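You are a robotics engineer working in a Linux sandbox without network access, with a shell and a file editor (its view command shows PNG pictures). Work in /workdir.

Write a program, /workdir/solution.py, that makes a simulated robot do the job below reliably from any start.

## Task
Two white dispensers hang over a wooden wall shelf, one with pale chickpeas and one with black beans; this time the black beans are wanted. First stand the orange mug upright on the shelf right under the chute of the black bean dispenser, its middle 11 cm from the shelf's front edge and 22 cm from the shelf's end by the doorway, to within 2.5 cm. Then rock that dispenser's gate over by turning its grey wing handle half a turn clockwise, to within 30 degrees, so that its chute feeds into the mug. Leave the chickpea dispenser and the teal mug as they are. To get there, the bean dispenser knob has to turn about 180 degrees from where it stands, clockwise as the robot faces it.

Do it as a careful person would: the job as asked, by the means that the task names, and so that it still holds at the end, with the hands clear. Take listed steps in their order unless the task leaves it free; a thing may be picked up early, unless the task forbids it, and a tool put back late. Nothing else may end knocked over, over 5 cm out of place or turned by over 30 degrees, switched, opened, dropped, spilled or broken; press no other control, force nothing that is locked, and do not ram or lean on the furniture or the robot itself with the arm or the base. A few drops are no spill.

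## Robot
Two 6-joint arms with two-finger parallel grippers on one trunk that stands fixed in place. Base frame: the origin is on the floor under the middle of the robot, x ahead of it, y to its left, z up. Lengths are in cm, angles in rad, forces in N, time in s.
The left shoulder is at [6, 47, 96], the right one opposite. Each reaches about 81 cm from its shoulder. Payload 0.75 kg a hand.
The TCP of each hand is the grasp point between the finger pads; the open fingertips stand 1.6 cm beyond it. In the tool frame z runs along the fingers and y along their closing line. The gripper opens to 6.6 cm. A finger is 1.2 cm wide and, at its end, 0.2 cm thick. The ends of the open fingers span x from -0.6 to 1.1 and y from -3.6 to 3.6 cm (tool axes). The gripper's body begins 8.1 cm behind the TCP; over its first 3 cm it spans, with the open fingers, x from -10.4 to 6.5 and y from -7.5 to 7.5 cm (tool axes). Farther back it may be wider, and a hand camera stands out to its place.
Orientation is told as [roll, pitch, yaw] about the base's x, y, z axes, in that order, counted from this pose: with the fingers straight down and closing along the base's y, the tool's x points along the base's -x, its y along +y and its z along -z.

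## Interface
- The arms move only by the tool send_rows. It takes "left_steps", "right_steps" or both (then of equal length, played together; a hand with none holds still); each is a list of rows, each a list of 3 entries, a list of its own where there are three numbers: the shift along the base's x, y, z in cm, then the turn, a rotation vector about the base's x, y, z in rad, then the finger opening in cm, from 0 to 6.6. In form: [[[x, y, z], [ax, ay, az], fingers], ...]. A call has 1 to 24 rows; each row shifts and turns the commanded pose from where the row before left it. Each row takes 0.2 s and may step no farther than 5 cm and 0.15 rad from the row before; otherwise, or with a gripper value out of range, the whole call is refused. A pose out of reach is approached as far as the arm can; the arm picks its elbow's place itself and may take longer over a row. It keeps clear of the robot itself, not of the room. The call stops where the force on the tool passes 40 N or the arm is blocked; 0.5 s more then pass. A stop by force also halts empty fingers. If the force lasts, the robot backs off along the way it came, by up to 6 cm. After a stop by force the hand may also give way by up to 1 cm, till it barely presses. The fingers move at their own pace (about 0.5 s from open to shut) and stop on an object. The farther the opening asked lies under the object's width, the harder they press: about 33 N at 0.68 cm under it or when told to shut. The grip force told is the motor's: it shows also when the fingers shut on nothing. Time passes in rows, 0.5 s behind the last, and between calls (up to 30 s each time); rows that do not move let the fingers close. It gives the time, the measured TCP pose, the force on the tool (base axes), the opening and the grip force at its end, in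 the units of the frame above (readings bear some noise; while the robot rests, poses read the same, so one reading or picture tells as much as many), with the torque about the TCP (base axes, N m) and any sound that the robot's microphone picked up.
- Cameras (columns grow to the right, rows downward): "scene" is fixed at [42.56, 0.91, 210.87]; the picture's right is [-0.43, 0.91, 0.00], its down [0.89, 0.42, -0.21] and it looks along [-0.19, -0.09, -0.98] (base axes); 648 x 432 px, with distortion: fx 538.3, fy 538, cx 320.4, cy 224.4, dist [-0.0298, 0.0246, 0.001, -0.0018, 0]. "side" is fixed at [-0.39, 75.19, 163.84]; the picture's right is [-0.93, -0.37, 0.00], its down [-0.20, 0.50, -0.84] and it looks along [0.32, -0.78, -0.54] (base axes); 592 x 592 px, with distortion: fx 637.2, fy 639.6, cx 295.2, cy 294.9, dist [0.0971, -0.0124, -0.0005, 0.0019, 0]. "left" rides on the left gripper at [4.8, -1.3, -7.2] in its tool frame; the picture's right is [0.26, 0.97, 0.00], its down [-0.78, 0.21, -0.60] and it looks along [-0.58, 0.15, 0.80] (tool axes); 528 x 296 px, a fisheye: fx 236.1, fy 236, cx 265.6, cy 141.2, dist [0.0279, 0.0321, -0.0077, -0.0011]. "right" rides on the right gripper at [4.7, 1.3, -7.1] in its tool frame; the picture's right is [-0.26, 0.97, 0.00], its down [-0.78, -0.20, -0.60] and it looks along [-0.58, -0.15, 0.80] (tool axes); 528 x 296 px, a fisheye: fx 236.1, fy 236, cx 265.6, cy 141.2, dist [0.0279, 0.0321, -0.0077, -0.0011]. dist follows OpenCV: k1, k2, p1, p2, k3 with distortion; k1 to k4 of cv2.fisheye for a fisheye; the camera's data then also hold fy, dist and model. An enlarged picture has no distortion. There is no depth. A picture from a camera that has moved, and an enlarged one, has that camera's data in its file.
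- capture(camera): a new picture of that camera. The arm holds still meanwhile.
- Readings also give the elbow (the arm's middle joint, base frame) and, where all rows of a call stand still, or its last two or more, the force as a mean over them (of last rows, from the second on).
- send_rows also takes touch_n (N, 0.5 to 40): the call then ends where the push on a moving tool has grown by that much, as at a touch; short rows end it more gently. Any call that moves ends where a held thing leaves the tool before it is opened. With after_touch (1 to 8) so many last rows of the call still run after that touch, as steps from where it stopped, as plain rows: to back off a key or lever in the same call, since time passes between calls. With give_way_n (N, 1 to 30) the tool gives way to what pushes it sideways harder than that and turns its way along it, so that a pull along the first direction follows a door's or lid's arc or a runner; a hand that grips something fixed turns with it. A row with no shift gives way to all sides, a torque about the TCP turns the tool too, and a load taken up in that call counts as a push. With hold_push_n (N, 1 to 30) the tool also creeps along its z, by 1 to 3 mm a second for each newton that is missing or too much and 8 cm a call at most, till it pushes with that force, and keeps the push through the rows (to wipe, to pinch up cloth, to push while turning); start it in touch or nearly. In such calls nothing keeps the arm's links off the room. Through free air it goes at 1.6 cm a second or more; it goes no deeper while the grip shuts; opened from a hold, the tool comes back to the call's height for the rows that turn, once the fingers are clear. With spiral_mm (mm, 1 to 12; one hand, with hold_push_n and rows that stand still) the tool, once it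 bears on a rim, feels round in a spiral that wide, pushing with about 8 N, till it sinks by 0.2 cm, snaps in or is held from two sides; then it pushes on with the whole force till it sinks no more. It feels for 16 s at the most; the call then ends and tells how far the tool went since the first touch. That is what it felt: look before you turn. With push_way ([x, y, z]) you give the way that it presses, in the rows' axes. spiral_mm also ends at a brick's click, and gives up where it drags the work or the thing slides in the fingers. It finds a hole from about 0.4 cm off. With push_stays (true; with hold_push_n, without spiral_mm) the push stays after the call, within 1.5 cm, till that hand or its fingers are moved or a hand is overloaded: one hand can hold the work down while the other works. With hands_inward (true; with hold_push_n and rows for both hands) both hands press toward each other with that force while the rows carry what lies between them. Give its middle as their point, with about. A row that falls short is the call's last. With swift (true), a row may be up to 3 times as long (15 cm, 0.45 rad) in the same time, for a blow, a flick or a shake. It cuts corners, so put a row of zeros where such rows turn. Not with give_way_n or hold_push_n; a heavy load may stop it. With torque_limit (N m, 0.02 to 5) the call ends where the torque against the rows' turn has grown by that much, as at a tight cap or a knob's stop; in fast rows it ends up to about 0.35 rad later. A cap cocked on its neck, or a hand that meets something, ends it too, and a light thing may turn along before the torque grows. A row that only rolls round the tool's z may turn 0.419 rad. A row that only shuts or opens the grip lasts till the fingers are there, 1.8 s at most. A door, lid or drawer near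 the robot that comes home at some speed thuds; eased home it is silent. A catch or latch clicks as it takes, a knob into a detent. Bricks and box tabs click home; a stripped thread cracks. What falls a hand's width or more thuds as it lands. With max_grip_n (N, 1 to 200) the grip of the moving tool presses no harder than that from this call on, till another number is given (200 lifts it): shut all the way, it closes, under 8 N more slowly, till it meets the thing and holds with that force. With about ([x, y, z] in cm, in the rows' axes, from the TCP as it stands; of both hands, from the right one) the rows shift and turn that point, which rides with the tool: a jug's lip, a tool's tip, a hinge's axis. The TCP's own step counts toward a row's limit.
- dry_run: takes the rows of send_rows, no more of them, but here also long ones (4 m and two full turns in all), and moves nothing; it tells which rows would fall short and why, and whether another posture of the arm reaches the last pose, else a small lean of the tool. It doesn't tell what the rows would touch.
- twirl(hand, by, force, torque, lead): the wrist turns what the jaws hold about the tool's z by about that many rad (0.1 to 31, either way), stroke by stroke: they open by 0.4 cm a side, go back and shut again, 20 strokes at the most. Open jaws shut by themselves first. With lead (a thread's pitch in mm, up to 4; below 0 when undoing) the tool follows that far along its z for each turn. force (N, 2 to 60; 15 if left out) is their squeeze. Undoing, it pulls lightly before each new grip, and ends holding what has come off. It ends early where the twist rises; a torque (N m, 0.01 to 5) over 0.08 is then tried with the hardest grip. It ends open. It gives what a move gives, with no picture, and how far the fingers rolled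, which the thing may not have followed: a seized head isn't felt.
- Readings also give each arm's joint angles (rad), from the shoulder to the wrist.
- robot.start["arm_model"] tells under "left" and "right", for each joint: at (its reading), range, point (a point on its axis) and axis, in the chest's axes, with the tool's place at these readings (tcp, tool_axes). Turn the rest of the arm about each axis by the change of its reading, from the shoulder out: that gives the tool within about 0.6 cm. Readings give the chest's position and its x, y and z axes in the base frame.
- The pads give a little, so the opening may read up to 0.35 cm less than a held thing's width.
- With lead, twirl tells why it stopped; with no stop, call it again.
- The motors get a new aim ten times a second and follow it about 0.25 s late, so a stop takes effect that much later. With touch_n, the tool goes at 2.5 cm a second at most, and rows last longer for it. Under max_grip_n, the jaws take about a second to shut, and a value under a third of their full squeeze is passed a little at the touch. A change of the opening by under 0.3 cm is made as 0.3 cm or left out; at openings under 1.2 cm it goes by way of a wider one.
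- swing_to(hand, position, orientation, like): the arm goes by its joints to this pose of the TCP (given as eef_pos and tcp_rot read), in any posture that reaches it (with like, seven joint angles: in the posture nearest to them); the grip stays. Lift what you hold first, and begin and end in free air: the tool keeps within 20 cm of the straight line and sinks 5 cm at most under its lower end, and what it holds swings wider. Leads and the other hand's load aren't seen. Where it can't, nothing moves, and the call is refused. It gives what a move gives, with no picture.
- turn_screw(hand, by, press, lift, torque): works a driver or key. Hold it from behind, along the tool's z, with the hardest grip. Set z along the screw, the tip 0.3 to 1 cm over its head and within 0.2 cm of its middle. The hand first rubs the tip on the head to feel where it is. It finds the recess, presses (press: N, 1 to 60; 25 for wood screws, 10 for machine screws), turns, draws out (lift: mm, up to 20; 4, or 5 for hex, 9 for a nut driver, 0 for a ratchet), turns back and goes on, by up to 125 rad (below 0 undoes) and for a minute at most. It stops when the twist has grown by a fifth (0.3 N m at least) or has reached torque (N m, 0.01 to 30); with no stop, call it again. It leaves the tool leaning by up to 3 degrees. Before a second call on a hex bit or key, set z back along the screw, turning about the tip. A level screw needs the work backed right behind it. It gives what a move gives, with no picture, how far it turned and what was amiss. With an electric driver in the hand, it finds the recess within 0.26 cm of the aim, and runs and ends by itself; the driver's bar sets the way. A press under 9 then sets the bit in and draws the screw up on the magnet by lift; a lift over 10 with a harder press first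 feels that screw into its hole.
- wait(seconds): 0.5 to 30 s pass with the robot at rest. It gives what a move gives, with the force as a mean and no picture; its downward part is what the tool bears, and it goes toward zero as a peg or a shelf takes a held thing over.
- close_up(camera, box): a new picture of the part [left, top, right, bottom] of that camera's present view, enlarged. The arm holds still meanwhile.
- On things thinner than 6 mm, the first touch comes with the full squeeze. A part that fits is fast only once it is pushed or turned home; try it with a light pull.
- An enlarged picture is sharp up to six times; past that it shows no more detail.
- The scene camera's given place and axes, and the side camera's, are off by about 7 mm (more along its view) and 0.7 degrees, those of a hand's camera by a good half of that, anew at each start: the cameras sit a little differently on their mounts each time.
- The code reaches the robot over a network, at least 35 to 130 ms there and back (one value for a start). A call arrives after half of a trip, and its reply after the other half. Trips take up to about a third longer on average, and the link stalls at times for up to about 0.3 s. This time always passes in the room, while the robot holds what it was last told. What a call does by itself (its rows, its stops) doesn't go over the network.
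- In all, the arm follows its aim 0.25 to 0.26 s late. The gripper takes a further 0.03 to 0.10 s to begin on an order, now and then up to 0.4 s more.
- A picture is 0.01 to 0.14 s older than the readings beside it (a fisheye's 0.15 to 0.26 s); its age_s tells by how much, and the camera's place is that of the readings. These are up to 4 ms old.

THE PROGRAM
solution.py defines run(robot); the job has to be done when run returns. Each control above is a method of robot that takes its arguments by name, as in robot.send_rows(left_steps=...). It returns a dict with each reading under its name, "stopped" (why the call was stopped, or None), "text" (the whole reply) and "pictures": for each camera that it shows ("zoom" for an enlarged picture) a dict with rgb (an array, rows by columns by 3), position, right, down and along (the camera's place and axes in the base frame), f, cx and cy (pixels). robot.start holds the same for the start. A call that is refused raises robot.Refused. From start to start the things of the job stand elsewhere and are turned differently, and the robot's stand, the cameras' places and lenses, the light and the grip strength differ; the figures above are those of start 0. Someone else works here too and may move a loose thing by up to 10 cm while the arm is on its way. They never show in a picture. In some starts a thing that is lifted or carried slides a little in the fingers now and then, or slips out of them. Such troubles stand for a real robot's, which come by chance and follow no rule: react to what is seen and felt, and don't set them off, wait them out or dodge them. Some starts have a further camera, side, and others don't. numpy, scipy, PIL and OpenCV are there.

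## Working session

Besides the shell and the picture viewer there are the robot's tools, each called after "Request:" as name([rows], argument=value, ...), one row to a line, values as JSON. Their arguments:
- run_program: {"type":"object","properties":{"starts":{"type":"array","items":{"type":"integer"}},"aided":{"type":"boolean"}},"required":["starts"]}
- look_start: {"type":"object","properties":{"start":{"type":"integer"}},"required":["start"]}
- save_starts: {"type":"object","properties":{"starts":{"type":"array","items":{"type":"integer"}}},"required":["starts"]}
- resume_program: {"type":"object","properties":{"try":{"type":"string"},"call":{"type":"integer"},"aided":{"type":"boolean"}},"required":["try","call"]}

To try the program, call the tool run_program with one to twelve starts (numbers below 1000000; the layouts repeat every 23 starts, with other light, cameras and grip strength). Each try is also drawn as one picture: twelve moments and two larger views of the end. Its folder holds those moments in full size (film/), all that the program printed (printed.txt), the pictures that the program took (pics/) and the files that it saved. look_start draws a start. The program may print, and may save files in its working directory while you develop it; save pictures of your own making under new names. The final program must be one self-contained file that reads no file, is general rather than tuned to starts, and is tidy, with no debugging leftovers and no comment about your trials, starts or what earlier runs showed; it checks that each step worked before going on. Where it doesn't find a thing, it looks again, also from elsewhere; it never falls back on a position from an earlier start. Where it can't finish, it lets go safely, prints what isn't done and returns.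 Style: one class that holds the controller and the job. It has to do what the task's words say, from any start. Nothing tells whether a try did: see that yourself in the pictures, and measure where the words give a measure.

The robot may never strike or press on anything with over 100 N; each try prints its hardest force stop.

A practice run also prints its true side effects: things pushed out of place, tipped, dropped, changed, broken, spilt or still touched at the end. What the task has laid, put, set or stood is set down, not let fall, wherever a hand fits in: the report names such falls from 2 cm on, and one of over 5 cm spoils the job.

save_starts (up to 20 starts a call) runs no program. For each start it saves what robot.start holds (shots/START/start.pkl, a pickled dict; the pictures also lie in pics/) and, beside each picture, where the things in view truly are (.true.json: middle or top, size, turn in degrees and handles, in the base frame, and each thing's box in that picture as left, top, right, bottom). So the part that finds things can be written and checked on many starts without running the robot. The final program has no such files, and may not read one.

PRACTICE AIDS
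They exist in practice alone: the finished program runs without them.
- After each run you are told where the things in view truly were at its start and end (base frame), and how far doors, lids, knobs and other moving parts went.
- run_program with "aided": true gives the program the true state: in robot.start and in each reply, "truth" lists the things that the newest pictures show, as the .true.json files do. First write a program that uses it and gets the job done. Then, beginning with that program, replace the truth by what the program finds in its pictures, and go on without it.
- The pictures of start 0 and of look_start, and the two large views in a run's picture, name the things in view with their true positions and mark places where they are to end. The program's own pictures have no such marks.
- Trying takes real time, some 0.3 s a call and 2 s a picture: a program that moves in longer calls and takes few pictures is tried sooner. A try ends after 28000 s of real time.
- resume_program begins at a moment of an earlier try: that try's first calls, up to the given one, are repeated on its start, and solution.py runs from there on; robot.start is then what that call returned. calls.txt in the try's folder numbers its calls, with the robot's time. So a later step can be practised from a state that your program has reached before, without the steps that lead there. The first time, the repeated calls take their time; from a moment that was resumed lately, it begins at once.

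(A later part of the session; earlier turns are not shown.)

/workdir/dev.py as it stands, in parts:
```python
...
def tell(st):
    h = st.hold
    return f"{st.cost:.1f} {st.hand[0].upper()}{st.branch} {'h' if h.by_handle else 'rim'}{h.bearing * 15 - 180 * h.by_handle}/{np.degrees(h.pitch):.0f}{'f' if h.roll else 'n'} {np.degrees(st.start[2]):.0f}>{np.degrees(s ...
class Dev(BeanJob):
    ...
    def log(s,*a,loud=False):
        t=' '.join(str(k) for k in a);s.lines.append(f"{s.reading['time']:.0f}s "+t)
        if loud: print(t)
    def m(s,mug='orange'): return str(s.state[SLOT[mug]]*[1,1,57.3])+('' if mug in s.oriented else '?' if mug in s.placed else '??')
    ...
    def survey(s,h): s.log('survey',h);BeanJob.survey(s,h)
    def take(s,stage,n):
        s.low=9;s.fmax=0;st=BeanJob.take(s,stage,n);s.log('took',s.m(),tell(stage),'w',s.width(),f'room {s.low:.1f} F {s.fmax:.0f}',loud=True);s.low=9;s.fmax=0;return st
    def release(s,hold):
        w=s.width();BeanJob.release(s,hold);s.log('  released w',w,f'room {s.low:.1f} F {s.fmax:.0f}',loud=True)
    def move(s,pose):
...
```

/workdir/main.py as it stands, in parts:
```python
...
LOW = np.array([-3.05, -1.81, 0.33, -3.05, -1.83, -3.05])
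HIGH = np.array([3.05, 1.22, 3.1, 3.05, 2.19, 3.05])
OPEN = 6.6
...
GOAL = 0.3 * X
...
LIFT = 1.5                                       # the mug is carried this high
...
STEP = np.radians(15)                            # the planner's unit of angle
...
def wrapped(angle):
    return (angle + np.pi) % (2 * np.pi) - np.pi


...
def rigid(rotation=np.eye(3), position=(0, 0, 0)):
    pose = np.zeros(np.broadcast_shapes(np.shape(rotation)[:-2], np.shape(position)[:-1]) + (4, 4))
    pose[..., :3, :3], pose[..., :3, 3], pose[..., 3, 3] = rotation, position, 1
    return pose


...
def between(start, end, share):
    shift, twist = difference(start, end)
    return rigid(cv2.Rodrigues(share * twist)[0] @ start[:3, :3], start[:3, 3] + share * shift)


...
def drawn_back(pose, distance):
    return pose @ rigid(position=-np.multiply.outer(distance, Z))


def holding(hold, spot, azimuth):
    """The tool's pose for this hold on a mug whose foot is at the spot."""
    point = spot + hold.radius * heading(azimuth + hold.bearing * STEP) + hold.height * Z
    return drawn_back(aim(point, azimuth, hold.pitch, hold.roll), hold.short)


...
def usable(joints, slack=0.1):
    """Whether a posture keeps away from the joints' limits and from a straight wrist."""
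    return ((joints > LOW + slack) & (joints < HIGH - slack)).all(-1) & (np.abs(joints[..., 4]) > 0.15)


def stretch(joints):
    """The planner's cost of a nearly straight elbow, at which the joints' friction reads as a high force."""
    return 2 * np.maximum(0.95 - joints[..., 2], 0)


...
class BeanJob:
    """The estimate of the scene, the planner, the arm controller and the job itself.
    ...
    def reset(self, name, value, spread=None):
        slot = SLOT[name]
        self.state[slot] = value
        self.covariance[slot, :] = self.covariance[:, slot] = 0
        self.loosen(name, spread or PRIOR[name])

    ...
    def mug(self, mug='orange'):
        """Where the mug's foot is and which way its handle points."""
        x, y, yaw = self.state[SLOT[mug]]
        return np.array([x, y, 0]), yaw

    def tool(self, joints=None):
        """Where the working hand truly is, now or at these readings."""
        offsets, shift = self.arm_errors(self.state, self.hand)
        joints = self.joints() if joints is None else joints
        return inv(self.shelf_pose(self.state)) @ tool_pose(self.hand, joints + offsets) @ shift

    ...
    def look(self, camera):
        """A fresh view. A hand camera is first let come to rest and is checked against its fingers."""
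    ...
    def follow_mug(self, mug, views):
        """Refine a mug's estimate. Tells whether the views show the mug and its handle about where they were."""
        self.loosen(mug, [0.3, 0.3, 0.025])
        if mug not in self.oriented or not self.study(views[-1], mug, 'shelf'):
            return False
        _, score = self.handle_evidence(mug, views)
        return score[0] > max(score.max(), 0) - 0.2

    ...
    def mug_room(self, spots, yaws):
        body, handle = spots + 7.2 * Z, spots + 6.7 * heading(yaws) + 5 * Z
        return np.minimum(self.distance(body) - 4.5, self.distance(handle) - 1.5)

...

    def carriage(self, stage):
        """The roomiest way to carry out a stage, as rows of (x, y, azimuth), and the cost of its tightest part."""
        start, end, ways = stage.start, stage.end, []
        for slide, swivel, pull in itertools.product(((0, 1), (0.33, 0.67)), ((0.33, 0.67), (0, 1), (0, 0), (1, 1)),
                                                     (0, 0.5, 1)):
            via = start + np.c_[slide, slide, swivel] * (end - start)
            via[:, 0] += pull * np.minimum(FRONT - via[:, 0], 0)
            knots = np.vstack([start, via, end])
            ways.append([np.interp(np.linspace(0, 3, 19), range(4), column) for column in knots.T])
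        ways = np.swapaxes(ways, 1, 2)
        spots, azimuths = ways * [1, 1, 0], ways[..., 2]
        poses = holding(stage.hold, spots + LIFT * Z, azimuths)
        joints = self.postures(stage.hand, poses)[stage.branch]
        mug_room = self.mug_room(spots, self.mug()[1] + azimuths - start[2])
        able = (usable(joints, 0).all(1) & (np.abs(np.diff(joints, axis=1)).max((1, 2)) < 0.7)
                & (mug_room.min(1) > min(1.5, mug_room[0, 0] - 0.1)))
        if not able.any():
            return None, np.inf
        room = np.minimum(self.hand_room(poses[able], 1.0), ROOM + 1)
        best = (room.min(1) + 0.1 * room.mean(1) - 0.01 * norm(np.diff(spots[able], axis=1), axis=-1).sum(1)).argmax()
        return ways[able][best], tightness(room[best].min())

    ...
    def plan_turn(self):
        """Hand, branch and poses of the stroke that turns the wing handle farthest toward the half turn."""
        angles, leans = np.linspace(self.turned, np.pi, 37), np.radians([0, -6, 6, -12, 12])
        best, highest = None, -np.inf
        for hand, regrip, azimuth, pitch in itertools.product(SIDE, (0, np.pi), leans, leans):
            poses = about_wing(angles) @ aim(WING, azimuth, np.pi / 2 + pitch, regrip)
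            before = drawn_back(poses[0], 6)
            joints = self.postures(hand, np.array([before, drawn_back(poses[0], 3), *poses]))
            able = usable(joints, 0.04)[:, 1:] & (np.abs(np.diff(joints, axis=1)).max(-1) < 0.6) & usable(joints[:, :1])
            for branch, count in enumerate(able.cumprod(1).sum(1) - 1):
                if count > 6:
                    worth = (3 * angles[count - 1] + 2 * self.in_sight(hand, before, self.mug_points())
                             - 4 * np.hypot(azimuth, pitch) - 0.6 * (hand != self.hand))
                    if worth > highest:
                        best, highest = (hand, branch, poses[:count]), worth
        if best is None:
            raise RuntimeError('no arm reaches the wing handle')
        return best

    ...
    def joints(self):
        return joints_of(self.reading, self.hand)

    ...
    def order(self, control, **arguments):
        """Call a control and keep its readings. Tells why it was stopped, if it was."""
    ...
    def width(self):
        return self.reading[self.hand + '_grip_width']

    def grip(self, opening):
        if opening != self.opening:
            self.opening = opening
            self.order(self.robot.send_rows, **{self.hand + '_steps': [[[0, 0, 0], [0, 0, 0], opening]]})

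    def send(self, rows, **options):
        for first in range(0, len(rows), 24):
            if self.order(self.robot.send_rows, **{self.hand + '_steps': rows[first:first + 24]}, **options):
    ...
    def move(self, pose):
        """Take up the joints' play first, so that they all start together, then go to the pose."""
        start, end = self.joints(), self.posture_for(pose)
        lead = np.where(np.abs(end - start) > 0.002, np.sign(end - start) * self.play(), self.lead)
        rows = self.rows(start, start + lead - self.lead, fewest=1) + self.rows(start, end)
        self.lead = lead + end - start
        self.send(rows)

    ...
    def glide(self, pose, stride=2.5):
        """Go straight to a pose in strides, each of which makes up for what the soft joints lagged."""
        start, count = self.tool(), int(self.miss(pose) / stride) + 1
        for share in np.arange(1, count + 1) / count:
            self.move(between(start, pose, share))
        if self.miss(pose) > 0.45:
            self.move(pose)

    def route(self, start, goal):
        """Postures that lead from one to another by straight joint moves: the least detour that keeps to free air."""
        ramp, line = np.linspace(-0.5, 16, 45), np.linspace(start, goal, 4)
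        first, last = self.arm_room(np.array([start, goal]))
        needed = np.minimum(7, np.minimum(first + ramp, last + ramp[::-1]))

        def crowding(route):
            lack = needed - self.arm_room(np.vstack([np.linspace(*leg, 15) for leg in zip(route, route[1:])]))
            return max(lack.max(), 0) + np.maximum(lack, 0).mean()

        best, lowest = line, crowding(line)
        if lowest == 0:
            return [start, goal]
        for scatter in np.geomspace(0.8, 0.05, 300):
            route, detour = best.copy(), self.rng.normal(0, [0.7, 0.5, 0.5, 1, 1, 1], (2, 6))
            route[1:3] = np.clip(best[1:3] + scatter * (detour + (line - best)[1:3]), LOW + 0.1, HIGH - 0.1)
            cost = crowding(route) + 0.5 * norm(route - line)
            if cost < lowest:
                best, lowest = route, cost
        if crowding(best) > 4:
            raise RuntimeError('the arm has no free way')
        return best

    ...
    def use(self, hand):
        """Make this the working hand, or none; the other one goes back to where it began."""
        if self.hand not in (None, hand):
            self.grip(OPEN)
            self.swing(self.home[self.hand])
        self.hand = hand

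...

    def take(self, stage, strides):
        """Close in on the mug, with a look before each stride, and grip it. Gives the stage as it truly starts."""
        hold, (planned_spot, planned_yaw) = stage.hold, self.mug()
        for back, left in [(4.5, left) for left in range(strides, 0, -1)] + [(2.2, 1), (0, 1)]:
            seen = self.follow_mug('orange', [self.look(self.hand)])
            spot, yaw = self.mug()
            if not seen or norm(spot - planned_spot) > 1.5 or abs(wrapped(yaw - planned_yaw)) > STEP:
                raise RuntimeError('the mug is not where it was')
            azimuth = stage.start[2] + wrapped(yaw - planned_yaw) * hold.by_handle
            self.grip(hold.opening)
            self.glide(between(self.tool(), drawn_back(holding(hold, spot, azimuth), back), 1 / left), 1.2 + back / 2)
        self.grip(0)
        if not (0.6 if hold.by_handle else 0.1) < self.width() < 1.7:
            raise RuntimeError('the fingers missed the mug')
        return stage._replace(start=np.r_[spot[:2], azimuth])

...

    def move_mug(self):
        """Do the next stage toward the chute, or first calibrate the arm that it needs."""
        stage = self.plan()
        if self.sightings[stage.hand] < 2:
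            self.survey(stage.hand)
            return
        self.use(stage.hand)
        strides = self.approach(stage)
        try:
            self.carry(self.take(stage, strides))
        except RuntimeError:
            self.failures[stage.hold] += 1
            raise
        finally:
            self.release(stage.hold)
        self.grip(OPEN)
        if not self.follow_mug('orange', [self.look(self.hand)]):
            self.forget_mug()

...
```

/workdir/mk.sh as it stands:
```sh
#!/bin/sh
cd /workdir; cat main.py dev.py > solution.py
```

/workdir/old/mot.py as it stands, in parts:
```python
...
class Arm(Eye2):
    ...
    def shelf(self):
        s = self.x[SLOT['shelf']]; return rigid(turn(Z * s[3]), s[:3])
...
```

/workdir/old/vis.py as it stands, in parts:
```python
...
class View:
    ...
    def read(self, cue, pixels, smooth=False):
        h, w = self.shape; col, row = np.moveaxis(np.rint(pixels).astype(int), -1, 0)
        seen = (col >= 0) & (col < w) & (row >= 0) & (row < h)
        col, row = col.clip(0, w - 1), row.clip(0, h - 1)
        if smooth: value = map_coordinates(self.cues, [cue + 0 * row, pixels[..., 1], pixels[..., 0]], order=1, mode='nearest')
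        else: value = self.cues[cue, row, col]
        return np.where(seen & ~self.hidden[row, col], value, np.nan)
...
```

```bash
cd /workdir && python - <<'EOF'
s=open('main.py').read()
def rep(a,b):
    global s
    assert s.count(a)==1,a
    s=s.replace(a,b)
rep("""    return ((joints > LOW + slack) & (joints < HIGH - slack)).all(-1) & (np.abs(joints[..., 4]) > 0.15)
""","""    within = ((joints > LOW + slack) & (joints < HIGH - slack)).all(-1)
    return within & (np.abs(joints[..., 4]) > 0.15 + min(slack, 0))
""")
rep('''    def carriage(self, stage):
        """The roomiest way to carry out a stage, as rows of (x, y, azimuth), and the cost of its tightest part."""
''','''    def carriage(self, stage, leeway=0.0):
        """The roomiest way to carry out a stage, as rows of (x, y, azimuth), and the cost of its tightest part.

        A leeway of 1 uses up the margin that the plan leaves for a grip that turns out a little different.
        """
''')
rep("""        able = (usable(joints, 0).all(1) & (np.abs(np.diff(joints, axis=1)).max((1, 2)) < 0.7)
                & (mug_room.min(1) > min(1.5, mug_room[0, 0] - 0.1)))
""","""        smooth = np.abs(np.diff(joints, axis=1)).max((1, 2)) < 0.7 + 0.2 * leeway
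        clear = mug_room.min(1) > min(1.5, mug_room[0, 0] - 0.1) - 0.3 * leeway
        able = usable(joints, -0.05 * leeway).all(1) & smooth & clear
""")
rep("""                             - 4 * np.hypot(azimuth, pitch) - 0.6 * (hand != self.hand))
""","""                             - 4 * np.hypot(azimuth, pitch) - 2 * stretch(joints[branch, 2])
                             - 0.6 * (hand != self.hand))
""")
rep("""        if opening != self.opening:
            self.opening = opening
            self.order(self.robot.send_rows, **{self.hand + '_steps': [[[0, 0, 0], [0, 0, 0], opening]]})
""","""        if opening != self.opening:
            self.opening = opening
            for _ in range(3):
                if not self.order(self.robot.send_rows, **{self.hand + '_steps': [[[0, 0, 0], [0, 0, 0], opening]]}):
                    break
""")
rep("""    def route(self, start, goal):
""",'''    def level(self, height, undershoot):
        """Bring the hand to a height in small steps. A stop means that it has met something and goes no farther."""
        with suppress(RuntimeError):
            for _ in range(6):
                above = self.tool()[2, 3] - height
                if -undershoot < above < 0.15:
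                    break
                self.move(rigid(position=-np.clip(above, -0.7, 0.7) * Z) @ self.tool())

    def withdraw(self):
        """Draw the open fingers straight back, and on again if the joints' friction reads as a force that stops them."""
        clear = drawn_back(self.tool(), 6)
        for _ in range(3):
            with suppress(RuntimeError):
                return self.glide(clear, 1.6)
        raise RuntimeError('the hand could not draw back')

    def route(self, start, goal):
''')
old=s[s.index("    def take(self, stage, strides):"):s.index("    def move_mug(self):")]
new='''    def close_in(self, stage, strides):
        """Bring the open fingers round the mug, with a look before each stride. Gives the stage as it truly starts."""
        hold, (planned_spot, planned_yaw) = stage.hold, self.mug()
        for back, left in [(4.5, left) for left in range(strides, 0, -1)] + [(2.2, 1), (0, 1)]:
            seen = self.follow_mug('orange', [self.look(self.hand)])
            spot, yaw = self.mug()
            if not seen or norm(spot - planned_spot) > 1.5 or abs(wrapped(yaw - planned_yaw)) > STEP:
                raise RuntimeError('the mug is not where it was')
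            azimuth = stage.start[2] + wrapped(yaw - planned_yaw) * hold.by_handle
            self.grip(hold.opening)
            self.glide(between(self.tool(), drawn_back(holding(hold, spot, azimuth), back), 1 / left), 1.2 + back / 2)
        return stage._replace(start=np.r_[spot[:2], azimuth])

    def carry(self, stage):
        """Grip the mug, lift it and carry it low over the shelf."""
        way, _ = self.carriage(stage, leeway=1)
        if way is None:
            raise RuntimeError('there is no way to carry the mug')
        self.grip(0)
        if not (0.6 if stage.hold.by_handle else 0.1) < self.width() < 1.7:
            raise RuntimeError('the fingers missed the mug')
        poses = holding(stage.hold, way * [1, 1, 0] + LIFT * Z, way[:, 2])
        for pose in poses[::2]:
            self.glide(pose)
        self.reset('orange', [*way[-1, :2], self.mug()[1] + way[-1, 2] - way[0, 2]], [0.8, 0.8, 0.2])

    def release(self, hold):
        """Stand the mug, if it is held, on the shelf. The open fingers sink a little, clear of the handle's top."""
        if not self.opening and self.width() > 0.1:
            height = holding(hold, GOAL, 0.0)[2, 3]
            self.level(height, undershoot=np.inf)
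            self.grip(hold.opening)
            self.level(height - 0.4, undershoot=0.3)
        self.grip(max(self.opening, hold.opening))
        self.withdraw()

'''
s=s.replace(old,new)
rep("self.carry(self.take(stage, strides))","self.carry(self.close_in(stage, strides))")
rep("""            self.grip(OPEN)
            self.glide(drawn_back(self.tool(), 6))
""","""            self.grip(OPEN)
            self.withdraw()
""")
open('main.py','w').write(s)
d=open('dev.py').read()
a=d.index("    def take(s,stage,n):");b=d.index("    def release(s,hold):")
d=d[:a]+"""    def close_in(s,stage,n):
        s.low=9;s.fmax=0;s.st=stage;return BeanJob.close_in(s,stage,n)
    st=None
    def grip(s,o):
        BeanJob.grip(s,o)
        if o==0 and s.st: s.log('took',s.m(),tell(s.st),'w',s.width(),f'room {s.low:.1f} F {s.fmax:.0f}',loud=True);s.low=9;s.fmax=0;s.st=None
"""+d[b:].replace("w=s.width();BeanJob.release","s.st=None;w=s.width();BeanJob.release")
open('dev.py','w').write(d)
EOF
awk 'length>120{print FNR": "$0}' main.py; cat t8.py; python t8.py | cut -c1-200
```

```text
951:         """Draw the open fingers straight back, and on again if the joints' friction reads as a force that stops them."""
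import os;os.environ['OMP_NUM_THREADS']=os.environ['OPENBLAS_NUM_THREADS']='1'
exec(open('/workdir/main.py').read()+open('/workdir/dev.py').read())
import lib,sys
from multiprocessing import Pool
def setup(s):
    b=Dev(SimpleNamespace(start=lib.load(s)));o,F=lib.frame(s);yaw=np.arctan2(F[1,0],F[0,0]);b.reset('shelf',[*o,yaw]);th=lib.truth(s)
    for m in MUGS:
        t=th.get(m+' beaker');a=np.radians(t['yaw'])-yaw if t else -1.22
        c=((np.array(t['centre'])-o)@F)[:2] if t else np.array([0.6,{11:22,15:33,12:36,16:24}[s]])
        b.reset(m,[*(c-1.9*heading(a)[:2]),a]);b.placed.add(m);b.oriented.add(m)
    return b
def sim(b,turn=True):
    line=f'{b.m()} ';t0=time.time()
    for i in range(5):
        try: st=b.plan()
        except RuntimeError: line+=' NONE';break
        way,c=b.carriage(st);room=b.hand_room(holding(st.hold,way*[1,1,0],way[:,2]),st.hold.opening)
        line+=' | '+tell(st)+f' r{room[0]:.1f}/{room[-1]:.1f}';o=b.state[SLOT['orange']];o[:]=[*st.end[:2],o[2]+st.end[2]-st.start[2]];b.hand=st.hand
        if b.mug_at_goal():break
    if turn:
        h,k,P=b.plan_turn();line+=f' || {h[0]}{k} n{len(P)} {P[0][:3,2]} up{P[0][2,0]:.0f}'
    return line+f'  {time.time()-t0:.0f}s'
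def one(s): return f'{s} '+sim(setup(s))
if __name__=='__main__':
    with Pool(2) as p: print('\n'.join(p.map(one,range(23))))
0 [-7.4  10.9  90.01]  | 1.7 L0 h-45/70f -45>-15@1,-1 r3.9/3.9 || r0 n37 [ 1.  0. -0.] up1  3s
1 [-5.3  14.6  90.01]  | 1.8 L0 h-60/62n -30>-30@0,-1 r2.9/2.9 || r0 n37 [ 1.  0. -0.] up1  3s
2 [-2.5  19.   90.01]  | 2.2 L0 h-90/70f 0>15@1,-1 r4.0/2.5 || l1 n37 [ 1.  0. -0.] up1  3s
3 [-1.6   7.   90.01]  | 1.7 L0 h-60/62n -30>-30@0,-1 r2.9/2.9 || r0 n37 [ 1.  0. -0.] up1  3s
4 [-5.4  17.3  90.01]  | 1.7 L0 h-60/70f -30>0@1,-1 r3.9/3.9 || r0 n37 [ 1.  0. -0.] up1  3s
5 [-1.   17.1  90.01]  | 2.1 L0 h-90/70f 0>15@1,-1 r3.1/2.5 || l1 n37 [ 1.  0. -0.] up1  3s
6 [-1.   18.4  90.01]  | 2.1 L0 h-90/70f 0>15@1,-1 r3.1/2.5 || l1 n37 [ 1.  0. -0.] up1  3s
7 [ 1.   15.1  90.01]  | 4.6 L0 h-90/55f 0>15@-6,12 r2.5/3.7 | 1.2 L0 h-15/62n -60>-45@1,-1 r2.9/2.8 || r0 n37 [ 1.  0. -0.] up1  6s
8 [-7.   16.3  90.01]  | 2.1 L0 h-75/62n -15>-45@-0,-1 r3.4/3.0 || r0 n37 [ 1.  0. -0.] up1  3s
9 [-6.7  15.4  90.01]  | 1.7 L0 h-60/70f -30>0@1,-1 r3.9/3.9 || l1 n37 [ 0.99 -0.1  -0.  ] up1  3s
10 [ 3.9   6.4  90.01]  | 2.9 L0 h-90/62n 0>-45@-0,-1 r2.4/2.0 || r0 n37 [ 1.  0. -0.] up1  3s
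11 [-7.64  2.7  90.01]  | 2.3 L0 h-75/70f -15>0@1,-1 r3.9/3.4 || l1 n37 [ 0.99  0.1  -0.1 ] up1  2s
12 [ 3.25  7.93 90.01]  | 3.1 R0 h-90/62n 0>30@-2,4 r3.0/3.4 | 1.1 R0 h-30/70f -30>-15@1,-1 r3.9/3.9 || r0 n37 [ 1.  0. -0.] up1  4s
13 [-4.9  16.4  90.01]  | 1.9 L0 h-60/70f -30>-15@1,-1 r3.9/2.4 || r0 n37 [ 1.  0. -0.] up1  3s
14 [ 1.1  18.2  90.01]  | 2.7 L0 rim-90/45f -15>30@-6,20 r3.1/3.0 | 1.1 L0 h-15/55f -30>-30@1,-1 r3.5/3.5 || l1 n37 [ 0.99 -0.1  -0.  ] up1  6s
15 [-2.34  6.02 90.01]  | 4.2 L0 h-90/70f 0>0@-6,4 r4.0/4.0 | 1.9 L0 h-75/70f -15>0@1,-1 r3.9/3.4 || l1 n37 [ 0.99  0.1  -0.1 ] up1  4s
16 [-7.8  -4.9  90.01]  | 1.7 L0 h-30/62n -60>-30@1,-1 r2.9/2.9 || r0 n37 [ 1.  0. -0.] up1  2s
17 [-4.4  11.7  90.01]  | 1.8 L0 h-60/62n -30>-30@0,-1 r3.2/2.9 || r0 n37 [ 1.  0. -0.] up1  3s
18 [ 3.5  17.5  90.01]  | 3.6 L0 rim-90/45f -15>0@-6,20 r3.4/6.8 | 1.4 L0 h-45/70f -30>-15@1,-1 r3.9/3.9 || r0 n37 [ 1.  0. -0.] up1  6s
19 [-1.5  13.2  90.01]  | 2.1 L0 h-75/62n -15>-45@-0,-1 r2.5/3.0 || r0 n37 [ 1.  0. -0.] up1  3s
20 [-2.6  16.1  90.01]  | 2.3 L0 h-75/70f -15>0@1,-1 r3.7/3.4 || r0 n37 [ 1.  0. -0.] up1  3s
21 [-2.3  15.6  90.01]  | 2.3 L0 h-75/70f -15>0@1,-1 r3.4/3.4 || r0 n37 [ 1.  0. -0.] up1  3s
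22 [-5.3  14.3  90.01]  | 1.7 L0 h-60/70f -30>0@1,-1 r3.9/3.9 || r0 n37 [ 1.  0. -0.] up1  3s
```

```bash
cd /workdir && python - <<'EOF'
s=open('main.py').read()
a="Draw the open fingers straight back, and on again if the joints' friction reads as a force that stops them."
assert a in s
s=s.replace(a,"Draw the open fingers straight back; go on if the joints' friction reads as a force and stops them.")
open('main.py','w').write(s)
EOF
sh mk.sh
```

```text
(no output)
```

Request:
run_program(starts=[204,205,206,208,202,17,218,222])

```text
start 204: the program ran to its end; ended at 185 s after 107 calls; force stops 0; side effects: none; picture: runs/028_start204/film.png
truly, at the start (base frame, cm): orange beaker middle [51.4, 8.0, 100.3], turned 90.0 degrees; dispenser shelf top [52.4, 4.0, 96.0], turned 90.0 degrees; bean dispenser knob middle [48.2, -10.0, 116.5], turned to 0.0 degrees (shut 0.0, open 360.0); chickpea dispenser knob middle [48.2, 20.0, 116.5], turned to 0.0 degrees (shut 0.0, open 360.0); teal beaker middle [54.6, 25.3, 100.3], turned -70.0 degrees; open bag of peanuts middle [36.0, 80.6, 85.7], turned 0.0 degrees; open bag of peanuts middle [23.0, 80.6, 85.7], turned 0.0 degrees
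truly, at the end (base frame, cm): orange beaker middle [53.9, -9.1, 100.3], turned 106.0 degrees; dispenser shelf top [52.4, 4.0, 96.0], turned 90.0 degrees; bean dispenser knob middle [48.2, -10.0, 116.5], turned to 179.6 degrees (shut 0.0, open 360.0); chickpea dispenser knob middle [48.2, 20.0, 116.5], turned to 0.0 degrees (shut 0.0, open 360.0); teal beaker middle [54.6, 25.3, 100.3], turned -70.0 degrees; open bag of peanuts middle [36.0, 80.6, 85.7], turned 0.0 degrees; open bag of peanuts middle [23.0, 80.6, 85.7], turned 0.0 degrees
truly, parts that move: bean dispenser knob turns from 0 (shut) to 360 (open) degrees: 0 at the start, 0 to 179.6 on the way, 179.6 at the end; chickpea dispenser knob turns from 0 (shut) to 360 (open) degrees: 0 at the start, 0 to 0 on the way, 0 at the end; top left odds drawer slides from 0 (shut) to 188 (open) mm: 0 at the start, 0 to 0 on the way, 0 at the end; top right odds drawer slides from 0 (shut) to 188 (open) mm: 0 at the start, 0 to 0 on the way, 0 at the end
took [-2.7  15.86 89.91] 1.8 L0 h-75/70f -15>0@1,-1 w 0.86 room 3.7 F 15
  released w 0.86 room 3.4 F 33
wing right [  0.41  -1.06 105.86] w 0.99 [-7.35 -0.06 20.56]
  turned 179 w 0.99 F 23
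end [  0.39  -0.99 106.05] teal [  0.03  37.02 289.62] 185s cpu 28

start 205: the program ran to its end; ended at 193 s after 112 calls; force stops 0; side effects: none; picture: runs/028_start205/film.png
truly, at the start (base frame, cm): orange beaker middle [51.7, 7.5, 100.3], turned 90.0 degrees; dispenser shelf top [52.4, 4.0, 96.0], turned 90.0 degrees; bean dispenser knob middle [48.2, -10.0, 116.5], turned to 0.0 degrees (shut 0.0, open 360.0); teal beaker middle [54.6, 34.0, 100.3], turned -70.0 degrees; chickpea dispenser knob middle [48.2, 20.0, 116.5], turned to 0.0 degrees (shut 0.0, open 360.0); open bag of peanuts middle [36.0, 80.6, 85.7], turned 0.0 degrees; open bag of peanuts middle [23.0, 80.6, 85.7], turned 0.0 degrees
truly, at the end (base frame, cm): orange beaker middle [53.5, -8.5, 100.3], turned 99.0 degrees; dispenser shelf top [52.4, 4.0, 96.0], turned 90.0 degrees; bean dispenser knob middle [48.2, -10.0, 116.5], turned to 179.4 degrees (shut 0.0, open 360.0); teal beaker middle [54.6, 34.0, 100.3], turned -70.0 degrees; chickpea dispenser knob middle [48.2, 20.0, 116.5], turned to 0.0 degrees (shut 0.0, open 360.0); open bag of peanuts middle [36.0, 80.6, 85.7], turned 0.0 degrees; open bag of peanuts middle [23.0, 80.6, 85.7], turned 0.0 degrees
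truly, parts that move: bean dispenser knob turns from 0 (shut) to 360 (open) degrees: 0 at the start, 0 to 179.4 on the way, 179.4 at the end; chickpea dispenser knob turns from 0 (shut) to 360 (open) degrees: 0 at the start, 0 to 0 on the way, 0 at the end; top left odds drawer slides from 0 (shut) to 188 (open) mm: 0 at the start, 0 to 0 on the way, 0 at the end; top right odds drawer slides from 0 (shut) to 188 (open) mm: 0 at the start, 0 to 0 on the way, 0 at the end
took [-2.42 15.28 89.92] 1.9 L0 h-75/70f -15>-0@1,-1 w 0.82 room 3.5 F 15
  released w 0.79 room 3.1 F 32
wing right [-0.17 -0.51 99.28] w 0.99 [-7.5  -0.03 20.53]
  turned 179 w 0.99 F 18
end [-0.17 -0.43 99.4 ] teal [ -0.08  45.43 290.13] 193s cpu 31

start 206: the program ran to its end; ended at 207 s after 117 calls; force stops 0; side effects: none; picture: runs/028_start206/film.png
truly, at the start (base frame, cm): orange beaker middle [48.7, 11.2, 100.3], turned 90.0 degrees; dispenser shelf top [52.4, 9.0, 96.0], turned 90.0 degrees; bean dispenser knob middle [48.2, -5.0, 116.5], turned to 0.0 degrees (shut 0.0, open 360.0); chickpea dispenser knob middle [48.2, 25.0, 116.5], turned to 0.0 degrees (shut 0.0, open 360.0); teal beaker middle [54.6, 35.6, 100.3], turned -70.0 degrees
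truly, at the end (base frame, cm): orange beaker middle [53.1, -3.9, 100.3], turned 116.0 degrees; dispenser shelf top [52.4, 9.0, 96.0], turned 90.0 degrees; bean dispenser knob middle [48.2, -5.0, 116.5], turned to 178.7 degrees (shut 0.0, open 360.0); chickpea dispenser knob middle [48.2, 25.0, 116.5], turned to 0.0 degrees (shut 0.0, open 360.0); teal beaker middle [54.6, 35.6, 100.3], turned -70.0 degrees
truly, parts that move: bean dispenser knob turns from 0 (shut) to 360 (open) degrees: 0 at the start, -0.1 to 178.7 on the way, 178.7 at the end; chickpea dispenser knob turns from 0 (shut) to 360 (open) degrees: 0 at the start, 0 to 0 on the way, 0 at the end; top left odds drawer slides from 0 (shut) to 188 (open) mm: 0 at the start, 0 to 0 on the way, 0 at the end; top right odds drawer slides from 0 (shut) to 188 (open) mm: 0 at the start, 0 to 0 on the way, 0 at the end
took [-5.13 13.75 90.48] 1.3 L0 h-60/70f -31>-1@1,-1 w 0.84 room 3.8 F 16
  released w 0.81 room 2.4 F 27
wing right [ -0.12  -0.63 116.61] w 0.99 [-7.47  0.02 20.61]
  turned 179 w 0.99 F 21
end [ -0.11  -0.61 116.79] teal [  0.04  42.31 288.91] 207s cpu 30

start 208: the program ran to its end; ended at 182 s after 106 calls; force stops 0; side effects: none; picture: runs/028_start208/film.png
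truly, at the start (base frame, cm): orange beaker middle [48.7, 6.5, 100.3], turned 90.0 degrees; dispenser shelf top [52.4, 4.0, 96.0], turned 90.0 degrees; bean dispenser knob middle [48.2, -10.0, 116.5], turned to 0.0 degrees (shut 0.0, open 360.0); chickpea dispenser knob middle [48.2, 20.0, 116.5], turned to 0.0 degrees (shut 0.0, open 360.0); teal beaker middle [54.6, 22.8, 100.3], turned -70.0 degrees; open bag of peanuts middle [36.0, 80.6, 85.7], turned 0.0 degrees; open bag of peanuts middle [23.0, 80.6, 85.7], turned 0.0 degrees
truly, at the end (base frame, cm): orange beaker middle [53.7, -8.9, 100.3], turned 98.0 degrees; dispenser shelf top [52.4, 4.0, 96.0], turned 90.0 degrees; bean dispenser knob middle [48.2, -10.0, 116.5], turned to 178.8 degrees (shut 0.0, open 360.0); chickpea dispenser knob middle [48.2, 20.0, 116.5], turned to 0.0 degrees (shut 0.0, open 360.0); teal beaker middle [54.6, 22.8, 100.3], turned -70.0 degrees; open bag of peanuts middle [36.0, 80.6, 85.7], turned 0.0 degrees; open bag of peanuts middle [23.0, 80.6, 85.7], turned 0.0 degrees
truly, parts that move: bean dispenser knob turns from 0 (shut) to 360 (open) degrees: 0 at the start, -0.1 to 178.8 on the way, 178.8 at the end; chickpea dispenser knob turns from 0 (shut) to 360 (open) degrees: 0 at the start, 0 to 0 on the way, 0 at the end; top left odds drawer slides from 0 (shut) to 188 (open) mm: 0 at the start, 0 to 0 on the way, 0 at the end; top right odds drawer slides from 0 (shut) to 188 (open) mm: 0 at the start, 0 to 0 on the way, 0 at the end
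took [-5.17 14.49 87.51] 1.4 L0 h-60/62n -29>-29@0,-1 w 0.81 room 2.4 F 15
  released w 0.81 room 2.1 F 25
wing right [-0.09 -0.89 97.39] w 0.99 [-7.54 -0.03 20.58]
  turned 179 w 0.99 F 8
end [-0.11 -0.8  98.07] teal [  0.08  34.47 292.56] 182s cpu 28

start 202: the program ran to its end; ended at 337 s after 190 calls; force stops 0; side effects: none; picture: runs/028_start202/film.png
truly, at the start (base frame, cm): orange beaker middle [52.5, 4.4, 100.3], turned 90.0 degrees; dispenser shelf top [47.4, -1.0, 96.0], turned 90.0 degrees; bean dispenser knob middle [43.2, -15.0, 116.5], turned to 0.0 degrees (shut 0.0, open 360.0); teal beaker middle [49.6, 23.8, 100.3], turned -70.0 degrees; chickpea dispenser knob middle [43.2, 15.0, 116.5], turned to 0.0 degrees (shut 0.0, open 360.0); open bag of peanuts middle [31.0, 75.6, 85.7], turned 0.0 degrees; open bag of peanuts middle [18.0, 75.6, 85.7], turned 0.0 degrees
truly, at the end (base frame, cm): orange beaker middle [49.3, -13.9, 100.3], turned 74.0 degrees; dispenser shelf top [47.4, -1.0, 96.0], turned 90.0 degrees; bean dispenser knob middle [43.2, -15.0, 116.5], turned to 178.7 degrees (shut 0.0, open 360.0); teal beaker middle [49.6, 23.8, 100.3], turned -70.0 degrees; chickpea dispenser knob middle [43.2, 15.0, 116.5], turned to 0.0 degrees (shut 0.0, open 360.0); open bag of peanuts middle [31.0, 75.6, 85.7], turned 0.0 degrees; open bag of peanuts middle [18.0, 75.6, 85.7], turned 0.0 degrees
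truly, parts that move: bean dispenser knob turns from 0 (shut) to 360 (open) degrees: 0 at the start, 0 to 178.7 on the way, 178.7 at the end; chickpea dispenser knob turns from 0 (shut) to 360 (open) degrees: 0 at the start, 0 to 0 on the way, 0 at the end; top left odds drawer slides from 0 (shut) to 188 (open) mm: 0 at the start, 0 to 0 on the way, 0 at the end; top right odds drawer slides from 0 (shut) to 188 (open) mm: 0 at the start, 0 to 0 on the way, 0 at the end
took [ 3.51 17.74 89.71] 3.5 L0 rim-90/45f -14>1@-6,20 w 0.52 room 3.0 F 33
  released w 0.44 room 3.4 F 38
  released w 2.96 room 8.1 F 15
Looking again: the mug is not where it was.
took [-3.31 14.6  83.57] 2.0 L0 h-75/62n -19>-34@-0,-1 w 0.99 room 1.5 F 15
  released w 0.94 room 1.5 F 28
wing right [-0.2  -0.75 74.25] w 0.99 [-7.51  0.03 20.46]
  turned 179 w 0.99 F 17
end [-0.19 -0.67 74.21] teal [  0.07  40.52 289.35] 337s cpu 47

start 17: the program ran to its end; ended at 322 s after 185 calls; force stops 0; side effects: none; picture: runs/028_start17/film.png
truly, at the start (base frame, cm): orange beaker middle [49.6, 3.6, 100.3], turned 90.0 degrees; dispenser shelf top [52.4, 4.0, 96.0], turned 90.0 degrees; bean dispenser knob middle [48.2, -10.0, 116.5], turned to 0.0 degrees (shut 0.0, open 360.0); chickpea dispenser knob middle [48.2, 20.0, 116.5], turned to 0.0 degrees (shut 0.0, open 360.0); teal beaker middle [54.6, 25.1, 100.3], turned -70.0 degrees; open bag of peanuts middle [36.0, 80.6, 85.7], turned 0.0 degrees; open bag of peanuts middle [23.0, 80.6, 85.7], turned 0.0 degrees
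truly, at the end (base frame, cm): orange beaker middle [54.0, -8.8, 100.3], turned 90.0 degrees; dispenser shelf top [52.4, 4.0, 96.0], turned 90.0 degrees; bean dispenser knob middle [48.2, -10.0, 116.5], turned to 179.3 degrees (shut 0.0, open 360.0); chickpea dispenser knob middle [48.2, 20.0, 116.5], turned to 0.0 degrees (shut 0.0, open 360.0); teal beaker middle [54.6, 25.1, 100.3], turned -70.0 degrees; open bag of peanuts middle [36.0, 80.6, 85.7], turned 0.0 degrees
truly, parts that move: bean dispenser knob turns from 0 (shut) to 360 (open) degrees: 0 at the start, 0 to 179.3 on the way, 179.3 at the end; chickpea dispenser knob turns from 0 (shut) to 360 (open) degrees: 0 at the start, 0 to 0 on the way, 0 at the end; top left odds drawer slides from 0 (shut) to 188 (open) mm: 0 at the start, 0 to 0 on the way, 0 at the end; top right odds drawer slides from 0 (shut) to 188 (open) mm: 0 at the start, 0 to 0 on the way, 0 at the end
  released w 2.59 room 5.2 F 15
Looking again: the mug is not where it was.
took [ 2.62 18.69 88.93] 4.1 L0 rim-90/45f -15>0@-6,16 w 0.5 room 1.9 F 24
  released w 0.47 room 2.5 F 31
took [-7.03 15.15 88.19] 1.6 L0 h-60/62n -31>-31@0,-1 w 0.97 room 1.9 F 13
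  released w 0.86 room 2.1 F 24
wing right [-0.06 -0.8  89.87] w 1.01 [-7.54  0.03 20.38]
  turned 179 w 1.01 F 13
end [-0.06 -0.72 90.24] teal [ 0.57 37.94  0.5 ]? 322s cpu 43

start 218: the program ran to its end; ended at 177 s after 95 calls; force stops 0; side effects: none; picture: runs/028_start218/film.png
truly, at the start (base frame, cm): orange beaker middle [57.2, -1.2, 100.3], turned 45.0 degrees; dispenser shelf top [68.2, 1.1, 96.0], turned 45.0 degrees; bean dispenser knob middle [55.3, -5.8, 116.5], turned to 0.0 degrees (shut 0.0, open 360.0)
truly, at the end (base frame, cm): orange beaker middle [59.3, -9.3, 100.3], turned 75.0 degrees; dispenser shelf top [68.2, 1.1, 96.0], turned 45.0 degrees; bean dispenser knob middle [55.3, -5.8, 116.5], turned to 178.7 degrees (shut 0.0, open 360.0)
truly, parts that move: bean dispenser knob turns from 0 (shut) to 360 (open) degrees: 0 at the start, -0.6 to 178.7 on the way, 178.7 at the end; chickpea dispenser knob turns from 0 (shut) to 360 (open) degrees: 0 at the start, 0 to 0 on the way, 0 at the end; top right odds drawer slides from 0 (shut) to 188 (open) mm: 0 at the start, 0 to 0 on the way, 0 at the end; top left odds drawer slides from 0 (shut) to 188 (open) mm: 0 at the start, 0 to 0 on the way, 0 at the end
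took [-7.46  2.95 90.27] 1.9 L0 h-60/70f -31>-1@1,-1 w 0.88 room 4.0 F 29
  released w 0.85 room 3.6 F 34
wing left [  0.36  -1.24 119.2 ] w 1.09 [-7.53 -0.06 20.34]
  turned 179 w 1.05 F 21
end [  0.46  -1.27 119.16] teal [  0.23  25.69 289.78] 177s cpu 20

start 222: the program ran to its end; ended at 260 s after 139 calls; force stops 0; side effects: none; picture: runs/028_start222/film.png
truly, at the start (base frame, cm): orange beaker middle [63.3, -2.6, 100.3], turned 45.0 degrees; dispenser shelf top [68.2, 1.1, 96.0], turned 45.0 degrees; bean dispenser knob middle [55.3, -5.8, 116.5], turned to 0.0 degrees (shut 0.0, open 360.0)
truly, at the end (base frame, cm): orange beaker middle [60.2, -9.2, 100.3], turned 60.0 degrees; dispenser shelf top [68.2, 1.1, 96.0], turned 45.0 degrees; bean dispenser knob middle [55.3, -5.8, 116.5], turned to 178.9 degrees (shut 0.0, open 360.0)
truly, parts that move: bean dispenser knob turns from 0 (shut) to 360 (open) degrees: 0 at the start, 0 to 178.9 on the way, 178.9 at the end; chickpea dispenser knob turns from 0 (shut) to 360 (open) degrees: 0 at the start, 0 to 0 on the way, 0 at the end; top left odds drawer slides from 0 (shut) to 188 (open) mm: 0 at the start, 0 to 0 on the way, 0 at the end; top right odds drawer slides from 0 (shut) to 188 (open) mm: 0 at the start, 0 to 0 on the way, 0 at the end
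took [-2.62  6.05 89.4 ] 4.1 L0 h-90/70f -1>-1@-6,0 w 0.86 room 3.9 F 27
  released w 0.86 room 3.5 F 32
took [-6.03  0.07 90.12] 2.1 L0 h-75/70f -16>-1@1,-1 w 0.86 room 4.0 F 22
  released w 0.79 room 3.2 F 35
wing left [  0.47  -0.76 104.34] w 1.08 [-7.52  0.09 20.6 ]
  turned 179 w 1.01 F 20
end [  0.52  -0.77 104.33] teal [  0.13  34.27 289.56] 260s cpu 27
```

```bash
cd /workdir && cat > t24.py <<'EOF'
import re,glob,sys,numpy as np
V=lambda s:np.array(s.split(),float)
for f in sorted(sum((glob.glob(f'/workdir/runs/{a}*/log.txt') for a in sys.argv[1:]),[])):
    took=None
    for l in open(f):
        m=re.search(r'took \[(.*?)\] \S+ (\S+) (\S+) (\S+)>(\S+)@(\S+),(\S+) w (\S+)',l)
        if m: took=m;low=[];wd=[];sk=[];rel=False
        elif took and not rel and ' move ' in l:
            a,b=map(V,re.findall(r'\[(.*?)\]',l));w=float(l.split()[-1])
            if abs(a[:2]).max()<.005: (low if w<2 else sk).append(f'{a[2]:.1f}({b[2]:+.1f})')
            elif w>2: wd.append(f'{-b[2]:+.1f}')
        elif took and 'released' in l: rel=True
        elif took and rel and re.search('(follow|observe) orange True',l):
            p=V(re.search(r'\[(.*?)\]',l)[1]);s=V(took[1]);e=np.array([float(took[6]),float(took[7]),s[2]+float(took[5])-float(took[4])]);d=p-e
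            print(f[14:-8].replace('start',''),took[3],' '.join(low),'| sink',' '.join(sk),'| rise',' '.join(wd[:2]),'off',d.round(1));took=None
EOF
python t24.py 028
```

```text
028_17 rim-90/45f -0.7(-0.2) -0.7(-0.2) -0.3(-0.5) -0.5(-0.5) -0.5(-0.4) -0.4(-0.3) | sink -0.7(-0.2) -0.2(-0.2) -0.2(-0.2) -0.2(-0.1) | rise -1.5 -0.9 off [ -1.2  -0.9 -14.5]
028_17 h-60/62n -0.7(+0.0) -0.5(-0.4) -0.4(-0.2) -0.2(+0.1) | sink  | rise +0.3 +0.1 off [0.2 0.1 1.6]
028_202 rim-90/45f -0.7(+0.3) -0.7(-0.6) -0.6(-0.6) -0.6(-0.5) -0.5(-0.6) -0.6(-0.5) | sink -0.7(-0.3) -0.5(-0.5) -0.5(-0.5) -0.5(-0.5) -0.5(-0.5) -0.5(-0.6) | rise -2.8 -2.2 off [-1.  -1.  -4.7]
028_202 h-75/62n -0.7(+0.1) -0.7(-0.4) -0.4(+0.1) | sink -0.3(+0.2) | rise +0.1 +0.2 off [-0.1  0.2  5.2]
028_204 h-75/70f -0.7(+0.5) -0.3(-0.1) | sink -0.4(-0.1) | rise +0.6 +0.2 off [-0.5 -0.3  0.6]
028_205 h-75/70f -0.7(+0.1) -0.7(+0.0) | sink -0.5(+0.4) 0.4(-0.8) -0.7(+0.5) 0.4(-0.2) -0.2(-0.1) | rise -0.1 +0.2 off [-1.2 -0.1 -5.9]
028_206 h-60/70f -0.7(-0.5) -0.7(-0.5) -0.7(-0.4) -0.7(-0.2) -0.2(-0.1) | sink 0.7(+0.3) 0.7(-0.1) | rise +0.1 -0.0 off [-0.9  0.1 -4.3]
028_208 h-60/62n -0.7(-0.0) -0.7(-0.3) -0.3(-0.0) | sink -0.2(+0.4) 0.4(+0.0) | rise +0.2 +0.1 off [ 0.2 -0.   9.1]
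028_218 h-60/70f -0.7(+0.8) -0.2(-0.2) -0.2(-0.2) -0.2(-0.1) | sink -0.6(-0.1) | rise +0.1 +0.3 off [-0.5 -0.1 -0.8]
028_222 h-90/70f -0.7(-0.2) -0.7(-0.0) -0.3(+0.1) | sink -0.3(+0.0) | rise +0.2 +0.1 off [-0.2 -0.  -0. ]
028_222 h-75/70f -0.7(+0.4) | sink -0.5(+0.4) 0.4(+0.1) | rise +0.9 +0.4 off [-0.5  0.2 -0.8]
```

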